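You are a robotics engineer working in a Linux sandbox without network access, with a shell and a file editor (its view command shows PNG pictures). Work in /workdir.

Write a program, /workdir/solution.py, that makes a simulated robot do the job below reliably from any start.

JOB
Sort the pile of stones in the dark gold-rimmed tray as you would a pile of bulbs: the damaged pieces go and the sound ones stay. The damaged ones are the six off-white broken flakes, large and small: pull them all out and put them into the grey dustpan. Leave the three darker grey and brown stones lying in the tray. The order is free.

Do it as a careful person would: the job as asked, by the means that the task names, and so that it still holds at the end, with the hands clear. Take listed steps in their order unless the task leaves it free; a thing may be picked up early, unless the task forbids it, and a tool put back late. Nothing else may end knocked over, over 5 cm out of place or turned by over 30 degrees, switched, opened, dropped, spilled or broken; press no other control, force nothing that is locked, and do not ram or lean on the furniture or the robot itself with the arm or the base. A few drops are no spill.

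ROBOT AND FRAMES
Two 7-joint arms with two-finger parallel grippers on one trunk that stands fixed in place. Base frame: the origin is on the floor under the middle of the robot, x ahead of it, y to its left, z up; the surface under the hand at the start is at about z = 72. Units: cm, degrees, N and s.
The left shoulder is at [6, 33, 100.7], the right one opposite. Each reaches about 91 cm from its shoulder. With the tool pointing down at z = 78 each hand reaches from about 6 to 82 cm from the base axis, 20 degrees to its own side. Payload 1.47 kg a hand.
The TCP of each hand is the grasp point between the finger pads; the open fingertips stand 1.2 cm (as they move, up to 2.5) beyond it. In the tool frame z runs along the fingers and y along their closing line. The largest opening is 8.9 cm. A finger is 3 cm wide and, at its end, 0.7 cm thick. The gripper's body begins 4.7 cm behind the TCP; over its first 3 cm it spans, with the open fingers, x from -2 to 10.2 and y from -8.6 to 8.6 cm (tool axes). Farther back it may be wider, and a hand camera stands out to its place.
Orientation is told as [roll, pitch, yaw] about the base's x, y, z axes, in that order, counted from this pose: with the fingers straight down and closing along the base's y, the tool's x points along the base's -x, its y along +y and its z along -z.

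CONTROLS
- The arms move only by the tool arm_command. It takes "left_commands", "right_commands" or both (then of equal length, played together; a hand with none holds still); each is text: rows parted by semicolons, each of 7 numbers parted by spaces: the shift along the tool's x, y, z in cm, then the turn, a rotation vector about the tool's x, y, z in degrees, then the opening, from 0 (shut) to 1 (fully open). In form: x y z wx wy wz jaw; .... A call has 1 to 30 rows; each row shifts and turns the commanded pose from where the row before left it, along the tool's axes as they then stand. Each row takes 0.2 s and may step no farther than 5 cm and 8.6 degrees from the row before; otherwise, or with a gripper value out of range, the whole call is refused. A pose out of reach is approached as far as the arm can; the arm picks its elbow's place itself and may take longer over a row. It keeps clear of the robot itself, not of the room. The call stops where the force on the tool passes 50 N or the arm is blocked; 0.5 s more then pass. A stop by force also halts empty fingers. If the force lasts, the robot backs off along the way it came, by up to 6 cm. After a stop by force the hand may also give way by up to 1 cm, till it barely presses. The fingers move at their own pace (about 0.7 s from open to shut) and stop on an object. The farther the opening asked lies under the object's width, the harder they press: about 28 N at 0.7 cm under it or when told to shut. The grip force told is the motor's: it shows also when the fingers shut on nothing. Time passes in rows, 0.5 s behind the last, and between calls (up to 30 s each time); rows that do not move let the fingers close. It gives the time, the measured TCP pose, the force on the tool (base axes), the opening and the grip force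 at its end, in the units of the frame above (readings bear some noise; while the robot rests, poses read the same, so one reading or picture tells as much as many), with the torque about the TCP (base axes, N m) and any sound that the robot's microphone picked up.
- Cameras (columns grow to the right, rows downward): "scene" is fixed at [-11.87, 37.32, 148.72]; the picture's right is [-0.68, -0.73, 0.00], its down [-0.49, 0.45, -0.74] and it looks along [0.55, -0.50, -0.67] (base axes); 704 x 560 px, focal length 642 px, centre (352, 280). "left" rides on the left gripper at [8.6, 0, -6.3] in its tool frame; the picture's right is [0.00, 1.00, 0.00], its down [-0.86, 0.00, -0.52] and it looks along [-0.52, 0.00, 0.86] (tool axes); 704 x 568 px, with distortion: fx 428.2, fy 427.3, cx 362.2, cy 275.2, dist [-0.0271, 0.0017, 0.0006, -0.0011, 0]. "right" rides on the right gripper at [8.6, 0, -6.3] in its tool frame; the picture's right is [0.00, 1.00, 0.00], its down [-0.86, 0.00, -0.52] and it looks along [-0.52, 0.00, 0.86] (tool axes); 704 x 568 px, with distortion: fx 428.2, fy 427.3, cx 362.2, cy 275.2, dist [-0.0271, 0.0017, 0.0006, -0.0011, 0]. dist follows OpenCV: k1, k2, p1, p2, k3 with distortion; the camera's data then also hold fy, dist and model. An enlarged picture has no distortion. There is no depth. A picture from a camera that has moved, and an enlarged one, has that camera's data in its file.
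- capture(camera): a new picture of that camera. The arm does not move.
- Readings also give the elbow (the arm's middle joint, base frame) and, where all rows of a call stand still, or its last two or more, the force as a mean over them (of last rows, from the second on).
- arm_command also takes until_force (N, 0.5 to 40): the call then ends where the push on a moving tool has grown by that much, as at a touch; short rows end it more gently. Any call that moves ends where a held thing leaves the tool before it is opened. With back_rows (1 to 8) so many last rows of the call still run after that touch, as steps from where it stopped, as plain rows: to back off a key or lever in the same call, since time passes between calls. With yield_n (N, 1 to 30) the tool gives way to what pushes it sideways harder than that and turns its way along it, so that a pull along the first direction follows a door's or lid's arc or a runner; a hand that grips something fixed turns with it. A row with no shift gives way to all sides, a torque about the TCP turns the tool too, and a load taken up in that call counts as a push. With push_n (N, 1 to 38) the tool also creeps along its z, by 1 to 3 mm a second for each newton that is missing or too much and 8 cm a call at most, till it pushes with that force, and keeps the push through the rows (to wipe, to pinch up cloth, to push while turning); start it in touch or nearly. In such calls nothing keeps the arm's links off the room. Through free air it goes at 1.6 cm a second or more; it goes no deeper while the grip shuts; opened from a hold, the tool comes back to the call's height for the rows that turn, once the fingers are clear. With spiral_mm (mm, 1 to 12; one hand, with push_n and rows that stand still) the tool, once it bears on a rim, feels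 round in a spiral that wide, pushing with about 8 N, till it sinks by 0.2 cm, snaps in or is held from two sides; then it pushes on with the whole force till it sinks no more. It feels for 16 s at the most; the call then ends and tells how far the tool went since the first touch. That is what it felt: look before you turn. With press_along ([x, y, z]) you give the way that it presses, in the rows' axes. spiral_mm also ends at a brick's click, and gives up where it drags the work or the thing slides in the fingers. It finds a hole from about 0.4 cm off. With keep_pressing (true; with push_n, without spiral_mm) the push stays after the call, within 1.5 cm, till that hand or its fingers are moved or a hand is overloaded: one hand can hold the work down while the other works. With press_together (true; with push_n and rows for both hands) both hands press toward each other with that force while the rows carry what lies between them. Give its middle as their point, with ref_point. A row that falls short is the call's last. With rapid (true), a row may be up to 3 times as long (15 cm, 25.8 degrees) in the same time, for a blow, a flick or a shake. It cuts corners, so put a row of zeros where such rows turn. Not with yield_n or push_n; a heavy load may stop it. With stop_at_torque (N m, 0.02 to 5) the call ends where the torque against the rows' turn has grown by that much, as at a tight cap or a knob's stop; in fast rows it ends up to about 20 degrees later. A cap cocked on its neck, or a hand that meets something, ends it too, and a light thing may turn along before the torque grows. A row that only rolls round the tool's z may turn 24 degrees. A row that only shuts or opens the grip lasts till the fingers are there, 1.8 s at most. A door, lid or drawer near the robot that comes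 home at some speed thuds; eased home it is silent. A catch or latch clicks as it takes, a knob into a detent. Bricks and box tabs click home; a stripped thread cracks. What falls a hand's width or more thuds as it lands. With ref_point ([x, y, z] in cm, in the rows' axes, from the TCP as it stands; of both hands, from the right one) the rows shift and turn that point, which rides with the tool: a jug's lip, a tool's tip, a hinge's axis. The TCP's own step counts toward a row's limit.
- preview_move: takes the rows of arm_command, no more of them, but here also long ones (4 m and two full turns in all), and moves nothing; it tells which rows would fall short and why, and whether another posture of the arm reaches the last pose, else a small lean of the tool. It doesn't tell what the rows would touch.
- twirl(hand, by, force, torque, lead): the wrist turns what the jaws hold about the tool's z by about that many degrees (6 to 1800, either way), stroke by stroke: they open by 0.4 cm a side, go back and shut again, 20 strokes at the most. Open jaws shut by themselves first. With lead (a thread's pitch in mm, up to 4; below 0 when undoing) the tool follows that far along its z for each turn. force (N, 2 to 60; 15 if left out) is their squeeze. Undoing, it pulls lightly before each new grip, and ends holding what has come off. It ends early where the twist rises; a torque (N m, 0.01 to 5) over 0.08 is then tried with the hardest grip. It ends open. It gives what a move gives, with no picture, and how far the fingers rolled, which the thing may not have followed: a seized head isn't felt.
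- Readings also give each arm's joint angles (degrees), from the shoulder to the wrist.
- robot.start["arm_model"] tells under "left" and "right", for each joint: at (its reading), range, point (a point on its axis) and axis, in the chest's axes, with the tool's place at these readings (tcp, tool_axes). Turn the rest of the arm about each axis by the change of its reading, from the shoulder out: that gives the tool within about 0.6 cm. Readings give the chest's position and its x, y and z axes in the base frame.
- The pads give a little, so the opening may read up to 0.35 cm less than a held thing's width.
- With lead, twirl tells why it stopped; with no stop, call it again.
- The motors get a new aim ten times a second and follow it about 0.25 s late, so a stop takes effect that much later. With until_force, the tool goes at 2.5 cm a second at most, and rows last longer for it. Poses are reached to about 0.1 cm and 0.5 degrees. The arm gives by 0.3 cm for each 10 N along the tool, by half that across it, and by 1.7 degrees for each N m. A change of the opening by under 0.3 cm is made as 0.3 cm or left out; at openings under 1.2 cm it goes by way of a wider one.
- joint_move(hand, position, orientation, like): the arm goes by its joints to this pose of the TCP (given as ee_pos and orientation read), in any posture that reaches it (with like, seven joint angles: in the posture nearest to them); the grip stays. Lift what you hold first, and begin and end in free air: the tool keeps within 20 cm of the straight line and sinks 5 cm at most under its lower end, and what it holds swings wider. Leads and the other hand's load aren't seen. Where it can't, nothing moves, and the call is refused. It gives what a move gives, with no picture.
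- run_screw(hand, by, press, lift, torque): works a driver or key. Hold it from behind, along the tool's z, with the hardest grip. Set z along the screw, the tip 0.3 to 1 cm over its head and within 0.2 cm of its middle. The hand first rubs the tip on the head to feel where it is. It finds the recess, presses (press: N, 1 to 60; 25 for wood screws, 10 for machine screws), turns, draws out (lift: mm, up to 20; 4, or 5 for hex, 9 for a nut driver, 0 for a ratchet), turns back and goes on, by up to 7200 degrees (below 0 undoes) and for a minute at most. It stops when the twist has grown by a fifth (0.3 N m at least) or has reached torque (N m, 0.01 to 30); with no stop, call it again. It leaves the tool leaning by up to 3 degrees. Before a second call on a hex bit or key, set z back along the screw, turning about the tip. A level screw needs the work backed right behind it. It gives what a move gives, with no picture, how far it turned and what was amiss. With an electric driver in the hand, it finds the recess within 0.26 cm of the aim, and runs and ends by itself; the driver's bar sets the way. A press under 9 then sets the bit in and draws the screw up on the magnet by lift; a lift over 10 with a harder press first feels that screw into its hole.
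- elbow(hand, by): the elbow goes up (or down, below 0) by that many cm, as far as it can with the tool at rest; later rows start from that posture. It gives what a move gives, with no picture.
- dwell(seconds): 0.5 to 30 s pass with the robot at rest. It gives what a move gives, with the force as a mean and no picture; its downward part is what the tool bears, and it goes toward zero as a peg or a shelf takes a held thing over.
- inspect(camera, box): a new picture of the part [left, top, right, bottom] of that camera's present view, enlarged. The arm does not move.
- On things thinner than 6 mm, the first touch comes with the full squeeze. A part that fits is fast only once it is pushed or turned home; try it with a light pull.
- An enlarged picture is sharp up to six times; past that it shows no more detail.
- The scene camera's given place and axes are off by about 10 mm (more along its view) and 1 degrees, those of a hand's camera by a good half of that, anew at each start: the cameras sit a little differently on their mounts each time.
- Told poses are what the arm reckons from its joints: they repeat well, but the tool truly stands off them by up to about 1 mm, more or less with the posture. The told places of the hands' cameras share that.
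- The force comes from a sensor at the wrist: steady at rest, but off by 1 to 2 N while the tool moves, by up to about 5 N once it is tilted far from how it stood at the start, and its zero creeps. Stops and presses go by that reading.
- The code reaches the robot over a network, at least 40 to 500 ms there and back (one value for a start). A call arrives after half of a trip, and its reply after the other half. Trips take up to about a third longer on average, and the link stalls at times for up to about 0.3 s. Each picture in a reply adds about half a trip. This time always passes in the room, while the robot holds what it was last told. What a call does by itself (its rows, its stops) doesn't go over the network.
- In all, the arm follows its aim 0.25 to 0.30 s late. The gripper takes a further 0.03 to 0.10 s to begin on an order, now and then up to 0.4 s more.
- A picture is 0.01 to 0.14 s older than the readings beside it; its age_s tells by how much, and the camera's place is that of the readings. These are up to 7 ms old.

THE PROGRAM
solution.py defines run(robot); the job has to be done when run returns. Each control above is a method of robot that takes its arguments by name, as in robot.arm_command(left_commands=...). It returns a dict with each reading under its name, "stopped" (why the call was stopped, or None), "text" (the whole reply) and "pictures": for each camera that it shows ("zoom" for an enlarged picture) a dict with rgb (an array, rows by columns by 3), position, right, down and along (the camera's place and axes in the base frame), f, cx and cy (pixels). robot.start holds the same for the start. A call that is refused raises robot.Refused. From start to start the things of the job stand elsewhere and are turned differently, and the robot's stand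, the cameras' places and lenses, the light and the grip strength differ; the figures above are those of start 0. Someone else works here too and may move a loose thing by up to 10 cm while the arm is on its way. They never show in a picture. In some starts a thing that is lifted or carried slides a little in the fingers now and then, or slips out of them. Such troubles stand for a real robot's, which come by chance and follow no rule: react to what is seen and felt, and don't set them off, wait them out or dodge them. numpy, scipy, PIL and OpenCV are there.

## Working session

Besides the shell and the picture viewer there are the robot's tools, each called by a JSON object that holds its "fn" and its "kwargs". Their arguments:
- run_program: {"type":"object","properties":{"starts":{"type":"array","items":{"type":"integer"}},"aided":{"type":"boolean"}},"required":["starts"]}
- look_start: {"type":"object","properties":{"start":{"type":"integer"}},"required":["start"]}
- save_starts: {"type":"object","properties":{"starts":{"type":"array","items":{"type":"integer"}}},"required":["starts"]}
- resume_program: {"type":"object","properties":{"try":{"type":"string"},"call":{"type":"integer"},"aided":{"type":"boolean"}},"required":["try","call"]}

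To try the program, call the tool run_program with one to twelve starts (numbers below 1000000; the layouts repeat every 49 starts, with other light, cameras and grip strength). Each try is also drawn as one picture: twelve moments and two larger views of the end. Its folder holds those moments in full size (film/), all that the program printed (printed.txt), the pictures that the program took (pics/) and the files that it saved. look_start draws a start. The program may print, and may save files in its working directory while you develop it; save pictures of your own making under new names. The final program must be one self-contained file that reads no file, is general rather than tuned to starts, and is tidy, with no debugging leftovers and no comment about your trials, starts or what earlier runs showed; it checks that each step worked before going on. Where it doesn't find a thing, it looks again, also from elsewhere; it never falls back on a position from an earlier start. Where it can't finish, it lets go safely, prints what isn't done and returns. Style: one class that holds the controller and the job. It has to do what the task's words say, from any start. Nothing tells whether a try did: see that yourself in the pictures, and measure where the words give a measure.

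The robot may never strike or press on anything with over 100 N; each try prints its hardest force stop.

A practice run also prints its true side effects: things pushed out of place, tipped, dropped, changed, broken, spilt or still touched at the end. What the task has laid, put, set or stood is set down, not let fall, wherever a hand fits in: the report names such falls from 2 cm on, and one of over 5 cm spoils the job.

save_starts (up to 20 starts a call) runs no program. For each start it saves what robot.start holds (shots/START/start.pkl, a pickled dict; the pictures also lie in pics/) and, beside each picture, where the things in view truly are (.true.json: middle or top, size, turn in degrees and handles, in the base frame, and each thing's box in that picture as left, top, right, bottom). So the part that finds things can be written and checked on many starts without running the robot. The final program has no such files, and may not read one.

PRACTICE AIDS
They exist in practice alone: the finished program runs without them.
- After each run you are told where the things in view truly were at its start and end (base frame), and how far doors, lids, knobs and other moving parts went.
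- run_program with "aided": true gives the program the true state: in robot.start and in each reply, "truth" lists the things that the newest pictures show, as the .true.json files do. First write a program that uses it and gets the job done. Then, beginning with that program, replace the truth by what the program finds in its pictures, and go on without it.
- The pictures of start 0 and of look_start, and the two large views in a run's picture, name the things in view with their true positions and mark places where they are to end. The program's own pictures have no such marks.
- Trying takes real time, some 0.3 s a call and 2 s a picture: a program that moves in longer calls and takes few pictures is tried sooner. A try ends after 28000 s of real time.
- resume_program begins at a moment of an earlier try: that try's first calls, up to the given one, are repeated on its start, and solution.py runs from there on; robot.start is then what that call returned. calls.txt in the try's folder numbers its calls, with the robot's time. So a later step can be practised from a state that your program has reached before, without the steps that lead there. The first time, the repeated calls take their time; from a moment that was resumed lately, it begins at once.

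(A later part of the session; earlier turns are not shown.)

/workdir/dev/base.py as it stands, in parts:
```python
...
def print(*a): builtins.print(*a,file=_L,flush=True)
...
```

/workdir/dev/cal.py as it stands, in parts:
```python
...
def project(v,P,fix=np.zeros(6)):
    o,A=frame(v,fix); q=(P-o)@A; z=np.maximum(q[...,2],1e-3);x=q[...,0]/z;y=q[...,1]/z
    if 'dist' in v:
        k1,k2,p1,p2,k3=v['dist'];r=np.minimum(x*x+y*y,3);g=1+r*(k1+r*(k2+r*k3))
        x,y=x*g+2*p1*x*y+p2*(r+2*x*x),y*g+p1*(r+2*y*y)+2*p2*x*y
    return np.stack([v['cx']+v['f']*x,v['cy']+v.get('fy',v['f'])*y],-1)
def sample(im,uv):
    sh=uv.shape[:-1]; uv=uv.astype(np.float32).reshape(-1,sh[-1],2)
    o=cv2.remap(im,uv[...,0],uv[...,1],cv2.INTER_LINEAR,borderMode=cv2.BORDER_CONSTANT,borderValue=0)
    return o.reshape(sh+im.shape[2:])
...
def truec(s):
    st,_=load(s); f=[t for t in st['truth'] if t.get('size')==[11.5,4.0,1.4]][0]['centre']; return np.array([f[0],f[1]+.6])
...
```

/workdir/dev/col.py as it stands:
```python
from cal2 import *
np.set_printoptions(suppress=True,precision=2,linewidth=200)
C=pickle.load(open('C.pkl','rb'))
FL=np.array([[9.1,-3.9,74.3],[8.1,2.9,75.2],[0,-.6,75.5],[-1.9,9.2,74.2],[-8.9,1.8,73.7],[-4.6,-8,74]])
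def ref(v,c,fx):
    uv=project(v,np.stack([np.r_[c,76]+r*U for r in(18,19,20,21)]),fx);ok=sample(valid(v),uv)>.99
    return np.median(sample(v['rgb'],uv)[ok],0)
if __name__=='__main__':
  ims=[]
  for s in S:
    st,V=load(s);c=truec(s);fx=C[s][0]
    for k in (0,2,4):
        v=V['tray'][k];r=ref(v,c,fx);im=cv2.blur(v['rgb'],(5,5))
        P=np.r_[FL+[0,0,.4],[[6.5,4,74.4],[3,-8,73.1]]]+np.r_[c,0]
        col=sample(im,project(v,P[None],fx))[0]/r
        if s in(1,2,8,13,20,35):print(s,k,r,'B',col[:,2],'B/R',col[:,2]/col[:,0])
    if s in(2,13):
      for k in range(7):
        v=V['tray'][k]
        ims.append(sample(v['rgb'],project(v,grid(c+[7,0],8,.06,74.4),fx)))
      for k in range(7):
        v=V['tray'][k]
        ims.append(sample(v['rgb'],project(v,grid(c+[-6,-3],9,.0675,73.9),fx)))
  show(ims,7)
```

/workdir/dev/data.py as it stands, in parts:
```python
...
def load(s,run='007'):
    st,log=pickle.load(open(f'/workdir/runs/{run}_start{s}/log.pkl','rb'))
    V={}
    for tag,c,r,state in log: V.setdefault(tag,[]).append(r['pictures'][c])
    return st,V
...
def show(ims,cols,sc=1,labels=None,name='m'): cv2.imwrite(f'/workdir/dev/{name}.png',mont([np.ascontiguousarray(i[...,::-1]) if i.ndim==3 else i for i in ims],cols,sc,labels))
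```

{"fn": "run_program", "kwargs": {"starts": [0,1,2,3,4,6], "aided": true}}

```text
start 0: the program ran to its end; ended at 86 s after 35 calls; force stops 0; side effects: none; picture: runs/008_start0/film.png
truly, at the start (base frame, cm): plaster chip middle [54.1, 9.1, 74.3], turned -99.0 degrees; dustpan middle [35.7, -27.9, 75.2], turned 96.0 degrees; plaster chip middle [53.1, 15.9, 75.2], turned -90.0 degrees; plaster chip middle [45.0, 12.4, 75.5], turned -93.0 degrees; plaster chip middle [43.1, 22.2, 74.2], turned 0.0 degrees; plaster chip middle [36.1, 14.8, 73.7], turned -90.0 degrees; plaster chip middle [40.4, 5.0, 74.0], turned -30.0 degrees; stone middle [45.2, 14.9, 74.1], turned 0.0 degrees; stone middle [44.8, 10.5, 73.9], turned 0.0 degrees; plain tray middle [45.0, 13.0, 74.1], turned -90.0 degrees; brick chip middle [52.4, 13.9, 74.0], turned -90.0 degrees
truly, at the end (base frame, cm): plaster chip middle [53.8, 9.1, 74.2], turned -110.0 degrees; dustpan middle [35.7, -27.9, 75.2], turned 96.0 degrees; plaster chip middle [52.9, 15.9, 75.2], turned -92.0 degrees; plaster chip middle [45.0, 12.4, 75.5], turned -93.0 degrees; plaster chip middle [42.9, 22.0, 74.2], turned 1.0 degrees; plaster chip middle [36.1, 14.8, 73.7], turned -89.0 degrees; plaster chip middle [40.4, 5.1, 74.0], turned -30.0 degrees; stone middle [45.2, 14.9, 74.1], turned 0.0 degrees; plain tray middle [45.0, 13.0, 74.1], turned -90.0 degrees; stone middle [44.8, 10.5, 73.9], turned 0.0 degrees; brick chip middle [52.0, 14.0, 74.0], turned -91.0 degrees; knotted plastic bag middle [33.4, 64.5, 74.0]; plain tray middle [62.2, 68.7, 95.2], turned 36.0 degrees; plain tray middle [62.5, 69.4, 96.3], turned -72.0 degrees; plain tray middle [62.7, 70.0, 97.4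], turned -162.0 degrees; plain tray middle [62.0, 68.5, 94.1], turned -90.0 degrees
0 (-13, -0.39, 0.22, 1.0, 9, 0) w 2.25 err 0.1 depth -0.29 [-0.1, -0.4, 0.6] [ 0.025  0.056 -0.01 ] F2 3.6 gf 21.9 gaps 0.0 0.0 0.0 ([8.9, -3.9, 74.2], -108.0, 26)
3 (0, 0, 0, 1.0, 9, 0) w 7.11 err 0.0 depth 0.20 [0.1, -0.2, 0.9] [ 0.06  0.01 -0.01] F2 2.4 gf 27.9 gaps 7.25 7.25 7.25 ([-2.1, 9.0, 77.0], 1.0, 1)
4 (3, -0.06, 0, 1.0, 9, 0) w 2.60 err 0.1 depth 0.30 [0.3, -0.1, 0.6] [ 0.038  0.042 -0.002] F2 0.0 gf 27.9 gaps 2.96 2.96 2.96 ([-8.7, 1.7, 76.7], -90.0, 1)

start 1: the program ran to its end; ended at 81 s after 35 calls; force stops 0; side effects: none; picture: runs/008_start1/film.png
truly, at the start (base frame, cm): plaster chip middle [54.1, 9.1, 74.3], turned -99.0 degrees; dustpan middle [52.7, -19.4, 75.2], turned 7.0 degrees; plaster chip middle [53.1, 15.9, 75.2], turned -90.0 degrees; plaster chip middle [45.0, 12.4, 75.5], turned -93.0 degrees; plaster chip middle [43.1, 22.2, 74.2], turned 0.0 degrees; plaster chip middle [36.1, 14.8, 73.7], turned -90.0 degrees; plaster chip middle [40.4, 5.0, 74.0], turned -30.0 degrees; stone middle [45.2, 14.9, 74.1], turned 0.0 degrees; plain tray middle [45.0, 13.0, 74.1], turned -90.0 degrees; stone middle [44.8, 10.5, 73.9], turned 0.0 degrees; brick chip middle [52.4, 13.9, 74.0], turned -90.0 degrees
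truly, at the end (base frame, cm): plaster chip middle [53.4, 8.9, 74.2], turned -102.0 degrees; dustpan middle [52.7, -19.4, 75.2], turned 7.0 degrees; plaster chip middle [52.8, 15.9, 75.1], turned -92.0 degrees; plaster chip middle [45.0, 12.4, 75.5], turned -93.0 degrees; plaster chip middle [43.2, 22.2, 74.2], turned 1.0 degrees; plaster chip middle [36.1, 14.8, 73.7], turned -91.0 degrees; plaster chip middle [40.4, 5.0, 74.0], turned -30.0 degrees; stone middle [45.2, 14.9, 74.1], turned 0.0 degrees; plain tray middle [45.0, 13.0, 74.1], turned -90.0 degrees; stone middle [44.8, 10.5, 73.9], turned 0.0 degrees; brick chip middle [52.0, 14.0, 74.0], turned -92.0 degrees; knotted plastic bag middle [33.4, 64.5, 74.0]; plain tray middle [62.2, 68.7, 95.2], turned 36.0 degrees; plain tray middle [62.5, 69.4, 96.3], turned -72.0 degrees; plain tray middle [62.7, 70.0, 97.4], turned -162.0 degrees; plain tray middle [62.0, 68.5, 94.1], turned -90.0 degrees
0 (-13, -0.25, 0.12, 1.0, 9, 0) w 2.15 err 0.0 depth 0.13 [-0.3, 0.1, 0.9] [ 0.005 -0.024 -0.004] F2 7.5 gf 28.2 gaps 1.73 0.0 0.0 ([8.9, -4.0, 74.3], -99.0, 24)
3 (-15, 0, 0, 1.0, 9, 0) w 7.01 err 0.1 depth -0.29 [0.0, -0.4, 0.8] [ 0.022  0.004 -0.02 ] F2 -0.8 gf 27.7 gaps 7.01 7.01 7.01 ([-2.0, 9.2, 77.3], 0.0, 1)
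4 (3, 0, 0, 0.8, 9, 0) w 2.62 err 0.1 depth 0.21 [-0.2, -0.2, 0.8] [-0.011  0.019 -0.01 ] F2 2.0 gf 27.4 gaps 2.88 2.88 2.88 ([-8.8, 1.7, 76.6], -90.0, 1)

start 2: the program ran to its end; ended at 97 s after 35 calls; force stops 0; side effects: none; picture: runs/008_start2/film.png
truly, at the start (base frame, cm): plaster chip middle [54.1, 4.1, 74.3], turned -99.0 degrees; dustpan middle [49.5, -33.1, 75.2], turned -116.0 degrees; plaster chip middle [53.1, 10.9, 75.2], turned -90.0 degrees; plaster chip middle [45.0, 7.4, 75.5], turned -93.0 degrees; plaster chip middle [43.1, 17.2, 74.2], turned 0.0 degrees; plaster chip middle [36.1, 9.8, 73.7], turned -90.0 degrees; plaster chip middle [40.4, 0.0, 74.0], turned -30.0 degrees; stone middle [45.2, 9.9, 74.1], turned 0.0 degrees; plain tray middle [45.0, 8.0, 74.1], turned -90.0 degrees; brick chip middle [52.4, 8.9, 74.0], turned -90.0 degrees; stone middle [44.8, 5.5, 73.9], turned 0.0 degrees
truly, at the end (base frame, cm): plaster chip middle [53.1, 3.8, 74.3], turned -89.0 degrees; dustpan middle [49.5, -33.1, 75.2], turned -116.0 degrees; plaster chip middle [52.5, 11.0, 75.1], turned -91.0 degrees; plaster chip middle [45.0, 7.4, 75.5], turned -93.0 degrees; plaster chip middle [43.1, 17.2, 74.2], turned -2.0 degrees; plaster chip middle [36.2, 9.7, 73.7], turned -90.0 degrees; plaster chip middle [40.4, 0.1, 74.0], turned -30.0 degrees; stone middle [45.2, 9.9, 74.1], turned 0.0 degrees; plain tray middle [45.0, 8.0, 74.1], turned -90.0 degrees; stone middle [44.8, 5.5, 73.9], turned 0.0 degrees; brick chip middle [51.7, 9.0, 74.0], turned -90.0 degrees; knotted plastic bag middle [33.4, 59.5, 74.0]; plain tray middle [62.0, 63.5, 94.1], turned -90.0 degrees; plain tray middle [61.7, 63.3, 93.0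], turned 36.0 degrees; plain tray middle [61.7, 63.0, 91.8], turned 72.0 degrees; plain tray middle [61.6, 63.1, 90.7], turned 144.0 degrees
0 (77, -0.39, 0.22, 1.0, 9, 0) w 4.17 err 0.2 depth -0.23 [0.2, 0.3, 0.5] [-0.058 -0.053 -0.001] F2 2.2 gf 14.3 gaps 0.0 0.0 0.0 ([8.1, -4.2, 74.3], -89.0, 24)
3 (45, 0.04, 0.04, 1.0, 9, 0) w 6.10 err 0.1 depth 0.10 [-0.3, -0.9, 0.8] [ 0.042 -0.014  0.001] F2 -0.3 gf 21.0 gaps 6.33 6.33 6.33 ([-2.0, 9.0, 77.2], -1.0, 2)
4 (3, -0.1, 0, 1.4, 9, 0) w 2.59 err 0.1 depth 0.28 [-0.2, 0.1, 0.4] [-0.028 -0.032 -0.007] F2 0.0 gf 20.7 gaps 2.92 2.92 2.92 ([-8.7, 1.7, 76.7], -90.0, 0)

start 3: the program ran to its end; ended at 89 s after 35 calls; force stops 0; side effects: none; picture: runs/008_start3/film.png
truly, at the start (base frame, cm): plaster chip middle [54.1, 9.1, 74.3], turned -99.0 degrees; dustpan middle [53.0, -26.2, 75.2], turned 15.0 degrees; plaster chip middle [53.1, 15.9, 75.2], turned -90.0 degrees; plaster chip middle [45.0, 12.4, 75.5], turned -93.0 degrees; plaster chip middle [43.1, 22.2, 74.2], turned 0.0 degrees; plaster chip middle [36.1, 14.8, 73.7], turned -90.0 degrees; plaster chip middle [40.4, 5.0, 74.0], turned -30.0 degrees; stone middle [45.2, 14.9, 74.1], turned 0.0 degrees; plain tray middle [45.0, 13.0, 74.1], turned -90.0 degrees; stone middle [44.8, 10.5, 73.9], turned 0.0 degrees; brick chip middle [52.4, 13.9, 74.0], turned -90.0 degrees
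truly, at the end (base frame, cm): plaster chip middle [54.1, 9.1, 74.3], turned -99.0 degrees; dustpan middle [53.0, -26.2, 75.2], turned 15.0 degrees; plaster chip middle [53.1, 15.8, 75.2], turned -90.0 degrees; plaster chip middle [44.2, 12.6, 75.5], turned -114.0 degrees; plaster chip middle [43.2, 22.2, 74.2], turned -2.0 degrees; plaster chip middle [36.1, 14.8, 73.7], turned -91.0 degrees; plaster chip middle [40.4, 5.1, 74.0], turned -30.0 degrees; stone middle [45.2, 14.6, 74.1], turned -2.0 degrees; plain tray middle [45.0, 13.0, 74.1], turned -90.0 degrees; stone middle [44.8, 10.5, 73.9], turned 0.0 degrees; brick chip middle [52.4, 13.9, 74.0], turned -90.0 degrees; knotted plastic bag middle [33.4, 64.5, 74.0]; plain tray middle [62.2, 68.7, 95.2], turned 36.0 degrees; plain tray middle [62.0, 68.5, 94.1], turned -90.0 degrees; plain tray middle [61.7, 68.3, 93.0], turned 36.0 degrees
0 (-13, -0.39, 0.22, 1.4, 0.6, 0) w 2.25 err 0.0 depth -0.57 [-0.8, -0.2, 0.9] [-0.105  0.04  -0.007] F2 0.8 gf 0.1 gaps 1.68 1.68 1.68 ([9.1, -3.9, 74.3], -99.0, 24)
3 (105, -0.03, 0.12, 1.0, 9, 0) w 5.34 err 0.2 depth 0.23 [-0.2, 0.3, 0.8] [ 0.009  0.043 -0.005] F2 0.0 gf 28.2 gaps 5.68 5.68 5.68 ([-1.8, 8.9, 77.2], 0.0, 2)
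4 (3, -0.06, 0, 1.0, 0.6, 0) w 2.60 err 0.1 depth 0.37 [-0.7, -0.2, 0.5] [-0.072  0.036 -0.002] F2 2.6 gf 24.3 gaps 2.96 2.83 2.83 ([-8.6, 1.8, 76.4], -91.0, 5)

start 4: the program ran to its end; ended at 83 s after 35 calls; force stops 0; side effects: none; picture: runs/008_start4/film.png
truly, at the start (base frame, cm): plaster chip middle [54.1, 9.1, 74.3], turned -99.0 degrees; dustpan middle [35.7, -28.2, 75.2], turned 43.0 degrees; plaster chip middle [53.1, 15.9, 75.2], turned -90.0 degrees; plaster chip middle [45.0, 12.4, 75.5], turned -93.0 degrees; plaster chip middle [43.1, 22.2, 74.2], turned 0.0 degrees; plaster chip middle [36.1, 14.8, 73.7], turned -90.0 degrees; plaster chip middle [40.4, 5.0, 74.0], turned -30.0 degrees; stone middle [45.2, 14.9, 74.1], turned 0.0 degrees; brick chip middle [52.4, 13.9, 74.0], turned -90.0 degrees; plain tray middle [45.0, 13.0, 74.1], turned -90.0 degrees; stone middle [44.8, 10.5, 73.9], turned 0.0 degrees; plain tray middle [62.2, 68.7, 95.2], turned 36.0 degrees; plain tray middle [62.0, 68.5, 94.1], turned -90.0 degrees; plain tray middle [61.7, 68.3, 93.0], turned 36.0 degrees; plain tray middle [61.7, 68.0, 91.8], turned 72.0 degrees; plain tray middle [62.5, 69.4, 96.3], turned -72.0 degrees
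truly, at the end (base frame, cm): plaster chip middle [54.1, 9.2, 74.3], turned -102.0 degrees; dustpan middle [35.7, -28.2, 75.2], turned 43.0 degrees; plaster chip middle [52.8, 15.7, 75.1], turned -91.0 degrees; plaster chip middle [45.3, 11.9, 75.5], turned -102.0 degrees; plaster chip middle [40.6, 22.4, 74.3], turned -6.0 degrees; plaster chip middle [36.0, 14.9, 73.7], turned -92.0 degrees; plaster chip middle [40.2, 5.3, 74.0], turned -30.0 degrees; stone middle [45.1, 15.2, 74.1], turned -1.0 degrees; plain tray middle [44.9, 13.3, 74.1], turned -90.0 degrees; stone middle [44.6, 10.7, 73.9], turned -1.0 degrees; brick chip middle [52.0, 13.8, 74.0], turned -91.0 degrees; knotted plastic bag middle [33.4, 64.5, 74.0]; plain tray middle [62.2, 68.7, 95.2], turned 36.0 degrees; plain tray middle [62.5, 69.4, 96.3], turned -72.0 degrees; plain tray middle [62.7, 70.0, 97.4], turned -162.0 degrees; plain tray middle [62.0, 68.5, 94.1], turned -90.0 degrees
0 (77, 0, 0.1, 1.0, 9, 0) w 4.17 err 0.2 depth 0.00 [0.0, 0.3, 0.7] [-0.063 -0.006  0.002] F2 2.5 gf 27.6 gaps 4.4 4.4 4.4 ([9.1, -4.3, 77.2], -100.0, 25)
3 (135, -0.07, 0.07, 1.0, 9, 0) w 6.45 err 0.1 depth -0.29 [-0.1, -0.3, 0.7] [-0.     0.015  0.009] F2 14.9 gf 26.2 gaps 5.6 2.56 0.0 ([-4.4, 9.9, 74.5], -15.0, 10)
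4 (90, 0, 0, 1.0, 9, 0) w 7.00 err 0.1 depth 0.06 [0.2, -0.1, 0.3] [ 0.04 -0.01  0.02] F2 0.0 gf 28.3 gaps 7.4 7.4 7.4 ([-9.1, 1.9, 76.8], -91.0, 1)

start 6: the program ran to its end; ended at 87 s after 36 calls; force stops 0; side effects: none; picture: runs/008_start6/film.png
truly, at the start (base frame, cm): plaster chip middle [59.1, 4.1, 74.3], turned -99.0 degrees; dustpan middle [58.5, -33.6, 75.2], turned 177.0 degrees; plaster chip middle [58.1, 10.9, 75.2], turned -90.0 degrees; plaster chip middle [50.0, 7.4, 75.5], turned -93.0 degrees; plaster chip middle [48.1, 17.2, 74.2], turned 0.0 degrees; plaster chip middle [41.1, 9.8, 73.7], turned -90.0 degrees; plaster chip middle [45.4, 0.0, 74.0], turned -30.0 degrees; stone middle [50.2, 9.9, 74.1], turned 0.0 degrees; stone middle [49.8, 5.5, 73.9], turned 0.0 degrees; plain tray middle [50.0, 8.0, 74.1], turned -90.0 degrees; brick chip middle [57.4, 8.9, 74.0], turned -90.0 degrees
truly, at the end (base frame, cm): plaster chip middle [58.0, 3.9, 74.2], turned -105.0 degrees; dustpan middle [58.5, -33.6, 75.2], turned 177.0 degrees; plaster chip middle [57.7, 11.0, 75.0], turned -91.0 degrees; plaster chip middle [50.0, 7.4, 75.5], turned -93.0 degrees; plaster chip middle [47.9, 17.1, 74.2], turned -3.0 degrees; plaster chip middle [41.1, 9.8, 73.7], turned -90.0 degrees; plaster chip middle [45.4, 0.1, 74.0], turned -30.0 degrees; brick chip middle [56.6, 9.1, 74.0], turned -91.0 degrees; stone middle [50.2, 9.9, 74.1], turned 0.0 degrees; plain tray middle [50.0, 8.0, 74.1], turned -90.0 degrees; stone middle [49.8, 5.5, 73.9], turned 0.0 degrees; knotted plastic bag middle [38.4, 59.5, 74.0]; work stool middle [93.2, 22.2, 89.7], turned -62.0 degrees
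0 (-13, -0.5, 0.22, 1.0, 9, 0) w 2.29 err 3.3 depth 0.13 [-0.2, 1.3, 1.3] [-0.083 -0.188  0.014] F2 4.3 gf 22.2 gaps 0.0 0.0 0.0 ([7.9, -4.1, 74.2], -104.0, 27)
3 (0, 0, 0, 1.0, 0.6, 0) w 7.11 err 0.2 depth 0.26 [-0.1, -0.1, 0.7] [ 0.06  0.   -0.01] F2 4.1 gf 18.9 gaps 7.21 6.51 6.51 ([-2.2, 9.1, 74.2], -2.0, 2)
1 (0, -0.3, -0.06, 1.0, 9, 0) w 1.61 err 5.6 depth -0.28 [0.0, 0.5, -0.1] [ 0.001 -0.07   0.011] F2 -0.4 gf 20.1 gaps 0.0 0.0 0.0 ([7.7, 3.0, 75.0], -91.0, 10)
```

```bash
cd /workdir && head -12 runs/008_start6/log.txt | cut -c1-420; cat > dev/t3.py <<'E'
import re,numpy as np
from scipy.spatial.transform import Rotation as Rot
PR=np.array([[10.3,73.1],[10.66,73.18],[11.15,73.27],[11.65,73.38],[12.2,73.47],[12.7,73.59],[13.2,73.81],[13.65,74.16],[14.13,74.61],[14.7,75.04],[15.7,75.82],[16.1,76.2]])
def ext(g): return np.sqrt(5.5**2-(g/2-.93)**2)-2.95
for s,c in {0:(45,13),1:(45,13),2:(45,8),3:(45,13),4:(45,13),6:(50,8)}.items():
    for l in open(f'/workdir/runs/008_start{s}/log.txt'):
        if 'the force on the tool' in l and l.startswith('go'):
            m=re.search(r'-> (\[.*?\]) (\[.*?\]) F (\[.*?\]) gap (\S+) (\S+)',l);p,o,F,g,gf=[eval(x) for x in m.groups()]
            if gf>5:continue
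            R=Rot.from_euler('xyz',o,degrees=True).as_matrix()@np.diag([-1.,1,-1]);out=[]
            for hw in(.6,.9,1.2,1.5):
                P=np.array([[x,sg*(g/2+t),ext(g)] for x in(-hw,hw) for sg in(-1,1) for t in(0,.7)])@R.T+p
                out.append((P[:,2]-np.interp(np.linalg.norm(P[:,:2]-c,axis=1),*PR.T)).min())
            print(s,np.round(np.array(p[:2])-c,1),o,g,np.round(out,2),P[:,2].min().round(2),P[:,2].max().round(2))
E
python dev/t3.py
```

```text
go [ 26  50 112] -> [25.97, 49.95, 111.96] [0.0, 0.0, 0.0] F [-0.1, 0.0, 0.1] gap 8.89 0.2 t 3.2 
time_s: 7.3
left_ee_pos: [25.96, 49.94, 111.96]
left_orientation: [0.0, 0.0, 0.0]
left_contact_force: [0.1, 0.0, 0.1]
left_wrist_torque: [-0.01, 0.02, -0.01]
left_finger_gap: 8.89
left_grasp_force: 0.1
left_joint angles: [53.8, -72.7, -34.4, 120.7, -39.3, 121.7, -161.0]
left_elbow: [-7.41, 56.31, 113.62]
right_ee_pos: [43.97, 0.01, 98.02]
right_orientation: [0.1, 0.1, -170.0]
0 [10.1 -4.4] [-23.3, 6.0, -105.8] 3.2 [ 0.09  0.05  0.   -0.04] 73.47 75.59
0 [-1.9  9.2] [-0.3, -0.1, -89.6] 8.11 [0.16 0.12 0.07 0.01] 73.53 73.58
0 [-8.8  2. ] [-3.6, 0.4, -86.8] 3.59 [0.04 0.04 0.04 0.04] 73.14 73.47
1 [ 9.8 -4.2] [-15.0, 3.4, -104.0] 3.17 [ 0.04  0.01 -0.03 -0.06] 73.46 74.82
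1 [-2.   9.4] [-0.2, 0.2, -105.1] 7.95 [0.4  0.3  0.19 0.02] 74.0 74.04
1 [-8.9  2.1] [0.0, 0.2, -87.3] 3.39 [ 0.02  0.01 -0.01 -0.02] 73.39 73.4
2 [10.  -4.5] [-8.0, -23.2, 170.5] 5.2 [ 0.41  0.25  0.09 -0.08] 73.43 75.46
2 [-2.2  9.3] [-3.2, 0.1, 135.0] 7.12 [ 0.25  0.16  0.06 -0.1 ] 73.41 73.89
2 [-8.7  2. ] [-5.9, 0.2, -87.1] 4.0 [-0.05 -0.05 -0.05 -0.05] 73.05 73.61
3 [10.2 -4.5] [-23.1, 6.2, -105.4] 3.68 [0.15 0.11 0.06 0.  ] 73.61 75.92
3 [-1.7  9. ] [-6.9, 0.1, -164.9] 6.36 [-0.05 -0.05 -0.05 -0.05] 73.05 73.99
3 [-8.8  1.9] [-3.8, 0.3, -86.9] 3.64 [-0.03 -0.03 -0.04 -0.04] 73.06 73.41
4 [ 9.1 -4.2] [-5.6, -1.3, 167.1] 5.2 [0.61 0.55 0.5  0.43] 73.96 74.67
4 [-1.8  9.2] [-5.7, -0.1, -134.9] 7.44 [ 0.34  0.22  0.09 -0.04] 73.61 74.49
4 [-9.   1.9] [0.1, -0.3, -179.7] 8.0 [0.16 0.12 0.08 0.02] 73.53 73.56
6 [ 9.5 -4.1] [-28.1, 4.3, -105.6] 3.33 [ 0.03  0.   -0.03 -0.07] 73.28 75.72
6 [-1.8  9.2] [-0.1, -0.1, -89.7] 8.15 [ 0.11  0.06  0.01 -0.05] 73.5 73.52
6 [-1.8  9.4] [-0.2, 0.0, -89.9] 6.54 [0.92 0.87 0.82 0.77] 74.24 74.27
6 [6.5 2.7] [-14.4, -2.5, -89.3] 2.62 [2.21 2.2  2.18 2.17] 75.27 76.4
```

```bash
cd /workdir && for s in 5 11; do grep -n -B5 -A3 "left the tool" runs/005_start$s/log.txt | cut -c1-200 | awk 'NR<=60' | grep -v "^--" | tail -32 | head -32; echo; ls runs/005_start$s; done 2>&1 | cut -c1-190 | head -75; grep "right_joint" runs/008_start*/log.txt
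```

```text
grep: runs/005_start5/log.txt: No such file or directory

calls.txt
film
film.png
pics
printed.txt
solution.py
grep: runs/005_start11/log.txt: No such file or directory

calls.txt
film
film.png
pics
printed.txt
solution.py
runs/008_start0/log.txt:right_joint angles: [42.9, 5.8, 6.5, 107.9, -0.8, 66.1, 39.7]
runs/008_start1/log.txt:right_joint angles: [41.6, 6.0, 7.7, 107.7, -0.8, 66.3, 39.9]
runs/008_start2/log.txt:right_joint angles: [52.9, -1.1, -7.9, 116.0, -0.1, 65.0, 35.0]
runs/008_start3/log.txt:right_joint angles: [37.2, 6.1, 12.5, 107.6, -1.7, 66.4, 40.1]
runs/008_start4/log.txt:right_joint angles: [42.1, 5.8, 7.3, 107.9, -1.0, 66.2, 39.9]
runs/008_start6/log.txt:right_joint angles: [33.1, 5.9, 8.3, 107.8, -1.1, 66.3, 31.8]
```

```bash
cd /workdir && for s in 5 11; do grep -n -B3 -A1 "left the tool" runs/005_start$s/printed.txt | cut -c1-170 ; echo; done 2>&1 | head -60
```

```text
49-go [48.1 22.2 75.2] -> [48.09, 22.2, 76.26] [0.0, 0.2, 180.0] F [0.1, -1.0, 0.7] gap 7.81 0.1 q [62.5, 61.8, -18.4, 58.1, 18.1, 62.5, 45.0] t 66.7 stopped in row 11 (r
50-go [48.09 22.2  76.76] -> [48.08, 22.19, 76.78] [0.0, 0.2, 180.0] F [0.1, 0.2, -0.1] gap 7.81 0.0 q [62.6, 61.2, -18.5, 58.3, 18.0, 62.9, 45.1] t 67.6 None [] 0.9s
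51-   MOVED ('plaster chip', (7.5, 6.2, 2.0)) [48.1 22.2 74.2  0.   2. ] [48.6 21.4 74.1 25.   0. ]
52:closed 0.0 22.1 [-0.1, 0.2, 0.2] [48.23, 22.33, 77.51] stopped in row 1 (right hand): the held thing left the tool; the commanded pose is now the measured one
53-go [48.23 22.33 86.51] -> [48.27, 22.35, 86.47] [-0.1, -0.2, 180.0] F [-0.2, 0.1, 0.4] gap 0.0 21.6 q [61.2, 56.3, -18.5, 50.7, 16.1, 75.0, 46.4] t 71.2 None [] 2.4s
--
59-go [48.57 21.36 76.09] -> [48.46, 21.38, 76.07] [0.4, -0.2, -155.1] F [-0.1, 0.3, 0.0] gap 7.81 0.1 q [59.2, 60.5, -12.9, 59.6, 12.5, 61.5, 21.8] t 77.6 None [] 1.6s
60-   MOVED ('plaster chip', (7.5, 6.2, 2.0)) [48.6 21.4 74.1 25.   0. ] [48.7 21.2 74.2 23.   3. ]
61-closed 5.33 27.5 [-0.7, -0.7, 3.9] [48.6, 21.4, 76.42] None
62:go [48.6  21.4  85.42] -> [48.43, 21.37, 79.45] [0.2, 0.1, -155.2] F [-0.2, 0.2, -0.3] gap 0.0 16.0 q [59.3, 57.0, -13.0, 60.2, 11.9, 64.0, 22.0] t 80.3 stopped in row
63-   MOVED ('plaster chip', (7.5, 6.2, 2.0)) [48.7 21.2 74.2 23.   3. ] [48.8 20.9 74.1 24.   0. ]
--
69-go [48.8  21.   76.53] -> [48.78, 20.93, 76.46] [-0.1, -0.1, -156.2] F [0.1, 0.4, 0.0] gap 7.81 0.1 q [58.2, 59.1, -11.7, 61.3, 11.7, 60.7, 22.5] t 88.2 None [] 1.2s
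70-   MOVED ('plaster chip', (7.5, 6.2, 2.0)) [48.8 20.9 74.1 24.   0. ] [49.6 20.5 74.1 46.   2. ]
71-closed 0.0 22.6 [-0.5, -1.2, 11.0] [49.08, 21.15, 77.46] None
72:go [49.08 21.15 86.46] -> [48.85, 20.97, 80.98] [0.0, -0.4, -156.2] F [-0.1, 0.1, -0.2] gap 0.0 22.5 q [57.9, 56.0, -11.8, 59.2, 10.9, 66.1, 22.9] t 91.4 stopped in ro
73-   MOVED ('plaster chip', (7.5, 6.2, 2.0)) [49.6 20.5 74.1 46.   2. ] [49.4 20.3 74.1 45.   0. ]
--
80-closed 2.73 27.7 [0.0, 1.0, 1.5] [41.07, 14.9, 76.14] None
81-go [41.07 14.9  85.14] -> [41.05, 14.87, 85.14] [-0.1, -0.3, -90.4] F [0.0, 0.6, 0.0] gap 2.73 27.6 q [53.7, 30.5, 0.1, 94.8, -0.2, 54.9, -35.7] t 104.1 None [] 3.3s
82-   MOVED ('plaster chip', (7.5, 3.0, 1.2)) [ 41.2  14.8  73.7 -94.    1. ] [ 41.1  14.7  82.7 -94.    2. ]
83:go [ 59.03 -20.55  84.  ] -> [49.06, -0.7, 84.51] [-0.4, 0.0, -148.7] F [-0.3, 0.6, -0.1] gap 0.0 22.2 q [48.0, 21.6, -12.2, 110.3, 6.5, 48.7, 1.1] t 106.3 stopped in 
84-   MOVED ('plaster chip', (7.5, 3.0, 1.2)) [ 41.1  14.7  82.7 -94.    2. ] [  49.     3.5   73.7 -166.   178. ]
--
132-go [60.4   8.8  76.14] -> [60.37, 8.84, 77.06] [0.0, 0.0, -108.9] F [0.2, 0.7, 0.6] gap 4.09 0.1 q [35.5, 57.3, 3.6, 62.8, -3.5, 60.0, -31.9] t 173.9 stopped in row 1
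133-go [60.37  8.84 77.25] -> [60.39, 8.81, 77.14] [0.1, 0.0, -108.9] F [0.0, 0.4, 0.2] gap 4.09 0.0 q [35.5, 57.2, 3.6, 62.8, -3.5, 60.1, -31.9] t 175.6 None [] 2.6s
134-   MOVED ('plaster chip', (4.5, 2.5, 1.2)) [  60.4    8.8   74.3 -109.    16. ] [  60.8    8.8   74.  -101.    11. ]
135:closed 0.0 18.7 [0.0, 0.4, 0.5] [60.37, 8.8, 77.11] stopped in row 2 (right hand): the held thing left the tool; the commanded pose is now the measured one
136-go [60.37  8.8  86.11] -> [60.35, 8.84, 86.08] [0.0, 0.0, -108.9] F [-0.4, 0.5, -0.1] gap 0.0 19.1 q [35.4, 51.3, 4.1, 58.4, -3.5, 70.4, -32.0] t 178.8 None [] 1.8s

52-go [47.71 27.24 77.01] -> [47.69, 27.22, 77.05] [0.2, 13.5, -179.9] F [0.2, 0.2, 0.2] gap 7.79 0.0 q [63.2, 64.2, -9.6, 53.3, -3.7, 56.1, 61.3] t 62.0 None [] 0.8s
53-   MOVED ('plaster chip', (7.5, 6.2, 2.0)) [48.1 27.2 74.2  0.   2. ] [48.4 26.4 74.1 -4.   1. ]
54-closed 0.0 18.0 [1.0, -0.2, 3.3] [47.79, 27.3, 77.24] None
55:go [47.79 27.3  86.24] -> [47.66, 27.21, 80.01] [-0.2, 13.4, 180.0] F [0.1, 0.1, 0.1] gap 0.0 18.0 q [63.1, 61.2, -9.4, 53.8, -3.7, 58.3, 60.7] t 64.7 stopped in row 3
56-=== FLAKE (7.5, 6.2, 2.0) 1
--
61-go [48.04 26.45 76.24] -> [47.95, 26.49, 76.37] [0.3, 12.9, 175.7] F [0.0, 0.2, 0.0] gap 7.76 0.0 q [62.9, 64.8, -10.2, 52.9, -2.9, 57.1, 64.8] t 72.6 None [] 2.1s
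62-   MOVED ('plaster chip', (7.5, 6.2, 2.0)) [48.4 26.4 74.1 -4.   0. ] [49.2 25.9 74.2  1.   5. ]
63-closed 0.0 8.3 [-0.9, -2.0, 8.5] [48.09, 26.61, 77.1] None
64:go [48.09 26.61 86.1 ] -> [48.0, 26.52, 80.62] [0.0, 12.8, 175.9] F [0.2, 0.2, 0.4] gap 0.0 0.1 q [62.9, 61.0, -10.0, 52.8, -2.9, 60.7, 63.8] t 79.5 stopped in row 3 (
65-   MOVED ('plaster chip', (7.5, 6.2, 2.0)) [49.2 25.9 74.2  1.   5. ] [49.2 25.7 74.1  2.   0. ]
--
72-   MOVED ('plaster chip', (7.5, 6.2, 2.0)) [49.2 25.7 74.1  2.   0. ] [49.6 25.2 74.1  3.   2. ]
73-   MOVED ('stone', (6.5, 4.0, 2.0)) [50.2 20.  74.1  0.   0. ] [50.3 19.6 74.1 -3.   0. ]
74-closed 0.0 18.1 [-0.8, -0.5, 6.2] [48.83, 25.86, 77.15] None
75:go [48.83 25.86 86.15] -> [48.77, 25.78, 80.16] [0.0, 10.6, -177.9] F [0.3, 0.0, 0.6] gap 0.0 17.3 q [59.7, 60.4, -6.8, 54.1, -3.2, 59.6, 56.1] t 88.1 stopped in row 3
76-=== FLAKE (7.5, 3.0, 1.2) 0
--
80-go [41.13 19.85 76.03] -> [41.14, 19.81, 76.0] [0.1, 0.0, -90.0] F [-0.1, 0.5, 0.4] gap 4.55 0.1 q [46.0, 47.3, 13.7, 84.2, -13.1, 50.1, -26.1] t 97.8 None [] 1.9s
81-   MOVED ('plaster chip', (7.5, 3.0, 1.2)) [ 41.1  19.8  73.7 -90.    0. ] [ 41.3  19.8  73.7 -94.    1. ]
82-closed 2.68 23.9 [0.2, 0.8, 2.8] [41.16, 19.87, 76.1] None
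83:go [41.16 19.87 85.1 ] -> [41.09, 19.75, 79.63] [0.0, -0.1, -90.0] F [0.1, 0.0, 0.2] gap 0.0 18.3 q [45.5, 43.7, 14.5, 84.0, -12.4, 53.9, -26.6] t 100.1 stopped in row
84-   MOVED ('plaster chip', (7.5, 3.0, 1.2)) [ 41.3  19.8  73.7 -94.    1. ] [ 40.9  19.6  73.7 -93.    0. ]
--
99-closed 2.56 23.5 [-0.8, 1.0, 2.7] [39.96, 19.51, 76.39] None
100-go [39.96 19.51 85.39] -> [39.95, 19.49, 85.26] [-0.2, -0.1, -95.9] F [0.0, 0.3, 0.3] gap 2.56 23.9 q [43.9, 37.8, 17.5, 84.5, -12.2, 59.7, -19.9] t 125.0 None [] 2.8
101-   MOVED ('plaster chip', (7.5, 3.0, 1.2)) [ 40.1  19.5  73.8 -99.    5. ] [ 40.1  19.5  82.7 -99.    5. ]
102:go [ 58.86 -35.49  84.  ] -> [54.23, -22.38, 84.52] [0.1, 0.1, -162.4] F [0.0, 0.4, 0.3] gap 0.0 19.5 q [14.2, 13.7, -1.9, 121.3, 0.6, 44.9, -5.6] t 128.6 stopped in 
103-   MOVED ('plaster chip', (7.5, 3.0, 1.2)) [ 40.1  19.5  82.7 -99.    5. ] [  52.3  -19.7   73.  -159.     6. ]
```

```bash
cd /workdir && grep "^go" runs/008_start6/log.txt | sed -n '2,5p;22,25p' | cut -c1-170; grep -i "reach" runs/008_start6/calls.txt | head -3 | cut -c1-400; python - <<'E'
import pickle,numpy as np
np.set_printoptions(suppress=True,precision=2,linewidth=200)
d=pickle.load(open('/workdir/shots/0/start.pkl','rb'));m=d['arm_model']['right']
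for k,v in m.items():
    if k=='joints':
        for j in v:print(j)
    else:print(k,v)
E
cd dev; python - <<'E'
from col import *
for s in (1,2,13):
    st,V=load(s);c=truec(s)
    print([ref(v,c,C[s][0]).tolist() for v in V['tray']])
E
```

```text
go [60.25  3.56 82.42] -> [60.06, 3.35, 82.69] [-28.0, 4.5, -106.7] F [0.1, 1.0, 0.0] gap 3.33 0.0 t 9.7 
go [60.77  3.33 77.47] -> [60.03, 3.35, 80.66] [-28.1, 4.3, -106.1] F [0.0, 1.2, 0.1] gap 3.33 0.1 t 10.6 
go [59.37  3.94 74.66] -> [59.53, 3.88, 76.7] [-28.1, 4.3, -105.6] F [-0.2, 1.3, 1.3] gap 3.33 0.1 t 17.1 stopped in row 30 (right hand): the force on the tool changed by
go [59.53  3.88 76.7 ] -> [59.58, 3.84, 76.81] [-28.5, 4.6, -105.7] F [0.7, 1.0, 3.1] gap 0.0 22.0 t 18.4 
go [58.26 10.64 75.39] -> [56.43, 10.86, 78.83] [-14.2, -2.3, -89.4] F [0.0, 0.5, -0.2] gap 2.62 0.1 t 68.2 
go [58.26 10.64 75.39] -> [56.51, 10.74, 78.29] [-14.4, -2.5, -89.3] F [0.0, 0.5, -0.1] gap 2.62 0.0 t 70.4 stopped in row 7 (right hand): the force on the tool changed b
go [56.51 10.74 78.29] -> [56.4, 10.69, 78.24] [-14.6, -2.6, -89.3] F [0.2, 0.4, -0.3] gap 0.0 20.9 t 71.7 
go [56.51 10.74 78.29] -> [56.38, 10.62, 78.23] [-14.7, -2.7, -89.3] F [0.1, 0.3, -0.4] gap 0.0 20.1 t 72.6 
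at [47.34, -17.65, -10.08, 117.83, -3.12, 79.47, -141.63]
range [[-175.0, 175.0], [-116.0, 118.0], [-175.0, 175.0], [-3.0, 181.0], [-175.0, 175.0], [-95.0, 178.0], [-175.0, 175.0]]
point [[6.0, -33.0, 0.0], [6.0, -33.0, 0.0], [-0.02, -39.53, 27.92], [3.99, -36.53, 29.49], [31.79, -15.12, 30.9], [31.79, -15.12, 30.9], [37.77, -10.4, 21.21]]
axis [[0.0, 0.0, 1.0], [-0.7354, 0.6776, 0.0], [-0.2054, -0.223, 0.9529], [-0.6111, 0.7898, 0.053], [0.7719, 0.6094, -0.181], [-0.6197, 0.7848, -0.0004], [0.0017, 0.0008, -1.0]]
slides [False, False, False, False, False, False, False]
tcp [37.8, -10.39, 6.23]
tool_axes [[-1.0, 0.0013, -0.0017], [0.0013, 1.0, 0.0008], [0.0017, 0.0008, -1.0]]
[[137.0, 136.0, 116.0], [130.0, 128.0, 110.0], [121.0, 118.5, 99.5], [153.0, 151.0, 133.0], [122.0, 121.0, 103.0], [142.0, 141.0, 122.0], [125.0, 123.0, 106.0]]
[[138.0, 137.0, 116.5], [131.0, 130.0, 110.5], [126.0, 124.0, 106.0], [143.0, 142.0, 123.0], [130.0, 129.0, 110.0], [122.0, 121.0, 104.0], [119.0, 118.0, 100.0]]
[[132.0, 129.0, 110.0], [135.0, 133.0, 112.0], [143.0, 140.0, 119.0], [142.0, 140.0, 120.0], [134.0, 133.0, 112.0], [131.0, 129.0, 109.0], [125.0, 123.0, 104.0]]
```

```bash
cd /workdir/dev && cat > t4.py <<'E'
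from col import *
ims=[]
for s,k,z in ((13,0,72.3),(13,3,72.3),(13,0,77.5),(13,3,77.5)):
    st,V=load(s);fx=C[s][0];v=V['pan'][k]
    t=[t for t in st['truth'] if t['name']=='dustpan'][0];a=np.radians(t['yaw']);Rz=Rot.from_rotvec([0,0,a]).as_matrix()
    X,Y=np.meshgrid(np.arange(-20,20,.05),np.arange(-15,15,.05));G=np.dstack([X,Y,0*X+z])@Rz.T+np.r_[t['centre'][:2],0]
    im=sample(v['rgb'],project(v,G,fx))
    for x in range(-20,20):
        for y in range(-15,15):
            if x%5==0 or y%5==0:cv2.circle(im,(int((x+20)/.05),int((y+15)/.05)),3 if x==0 and y==0 else 1,(255,0,0),-1)
    print((v['position']-np.r_[t['centre'][:2],0])@Rz);ims.append(im)
show(ims,2)
E
python t4.py
```

```text
[ 11.25 -17.15 108.38]
[-20.7   -0.98 108.22]
[ 11.25 -17.15 108.38]
[-20.7   -0.98 108.22]
```

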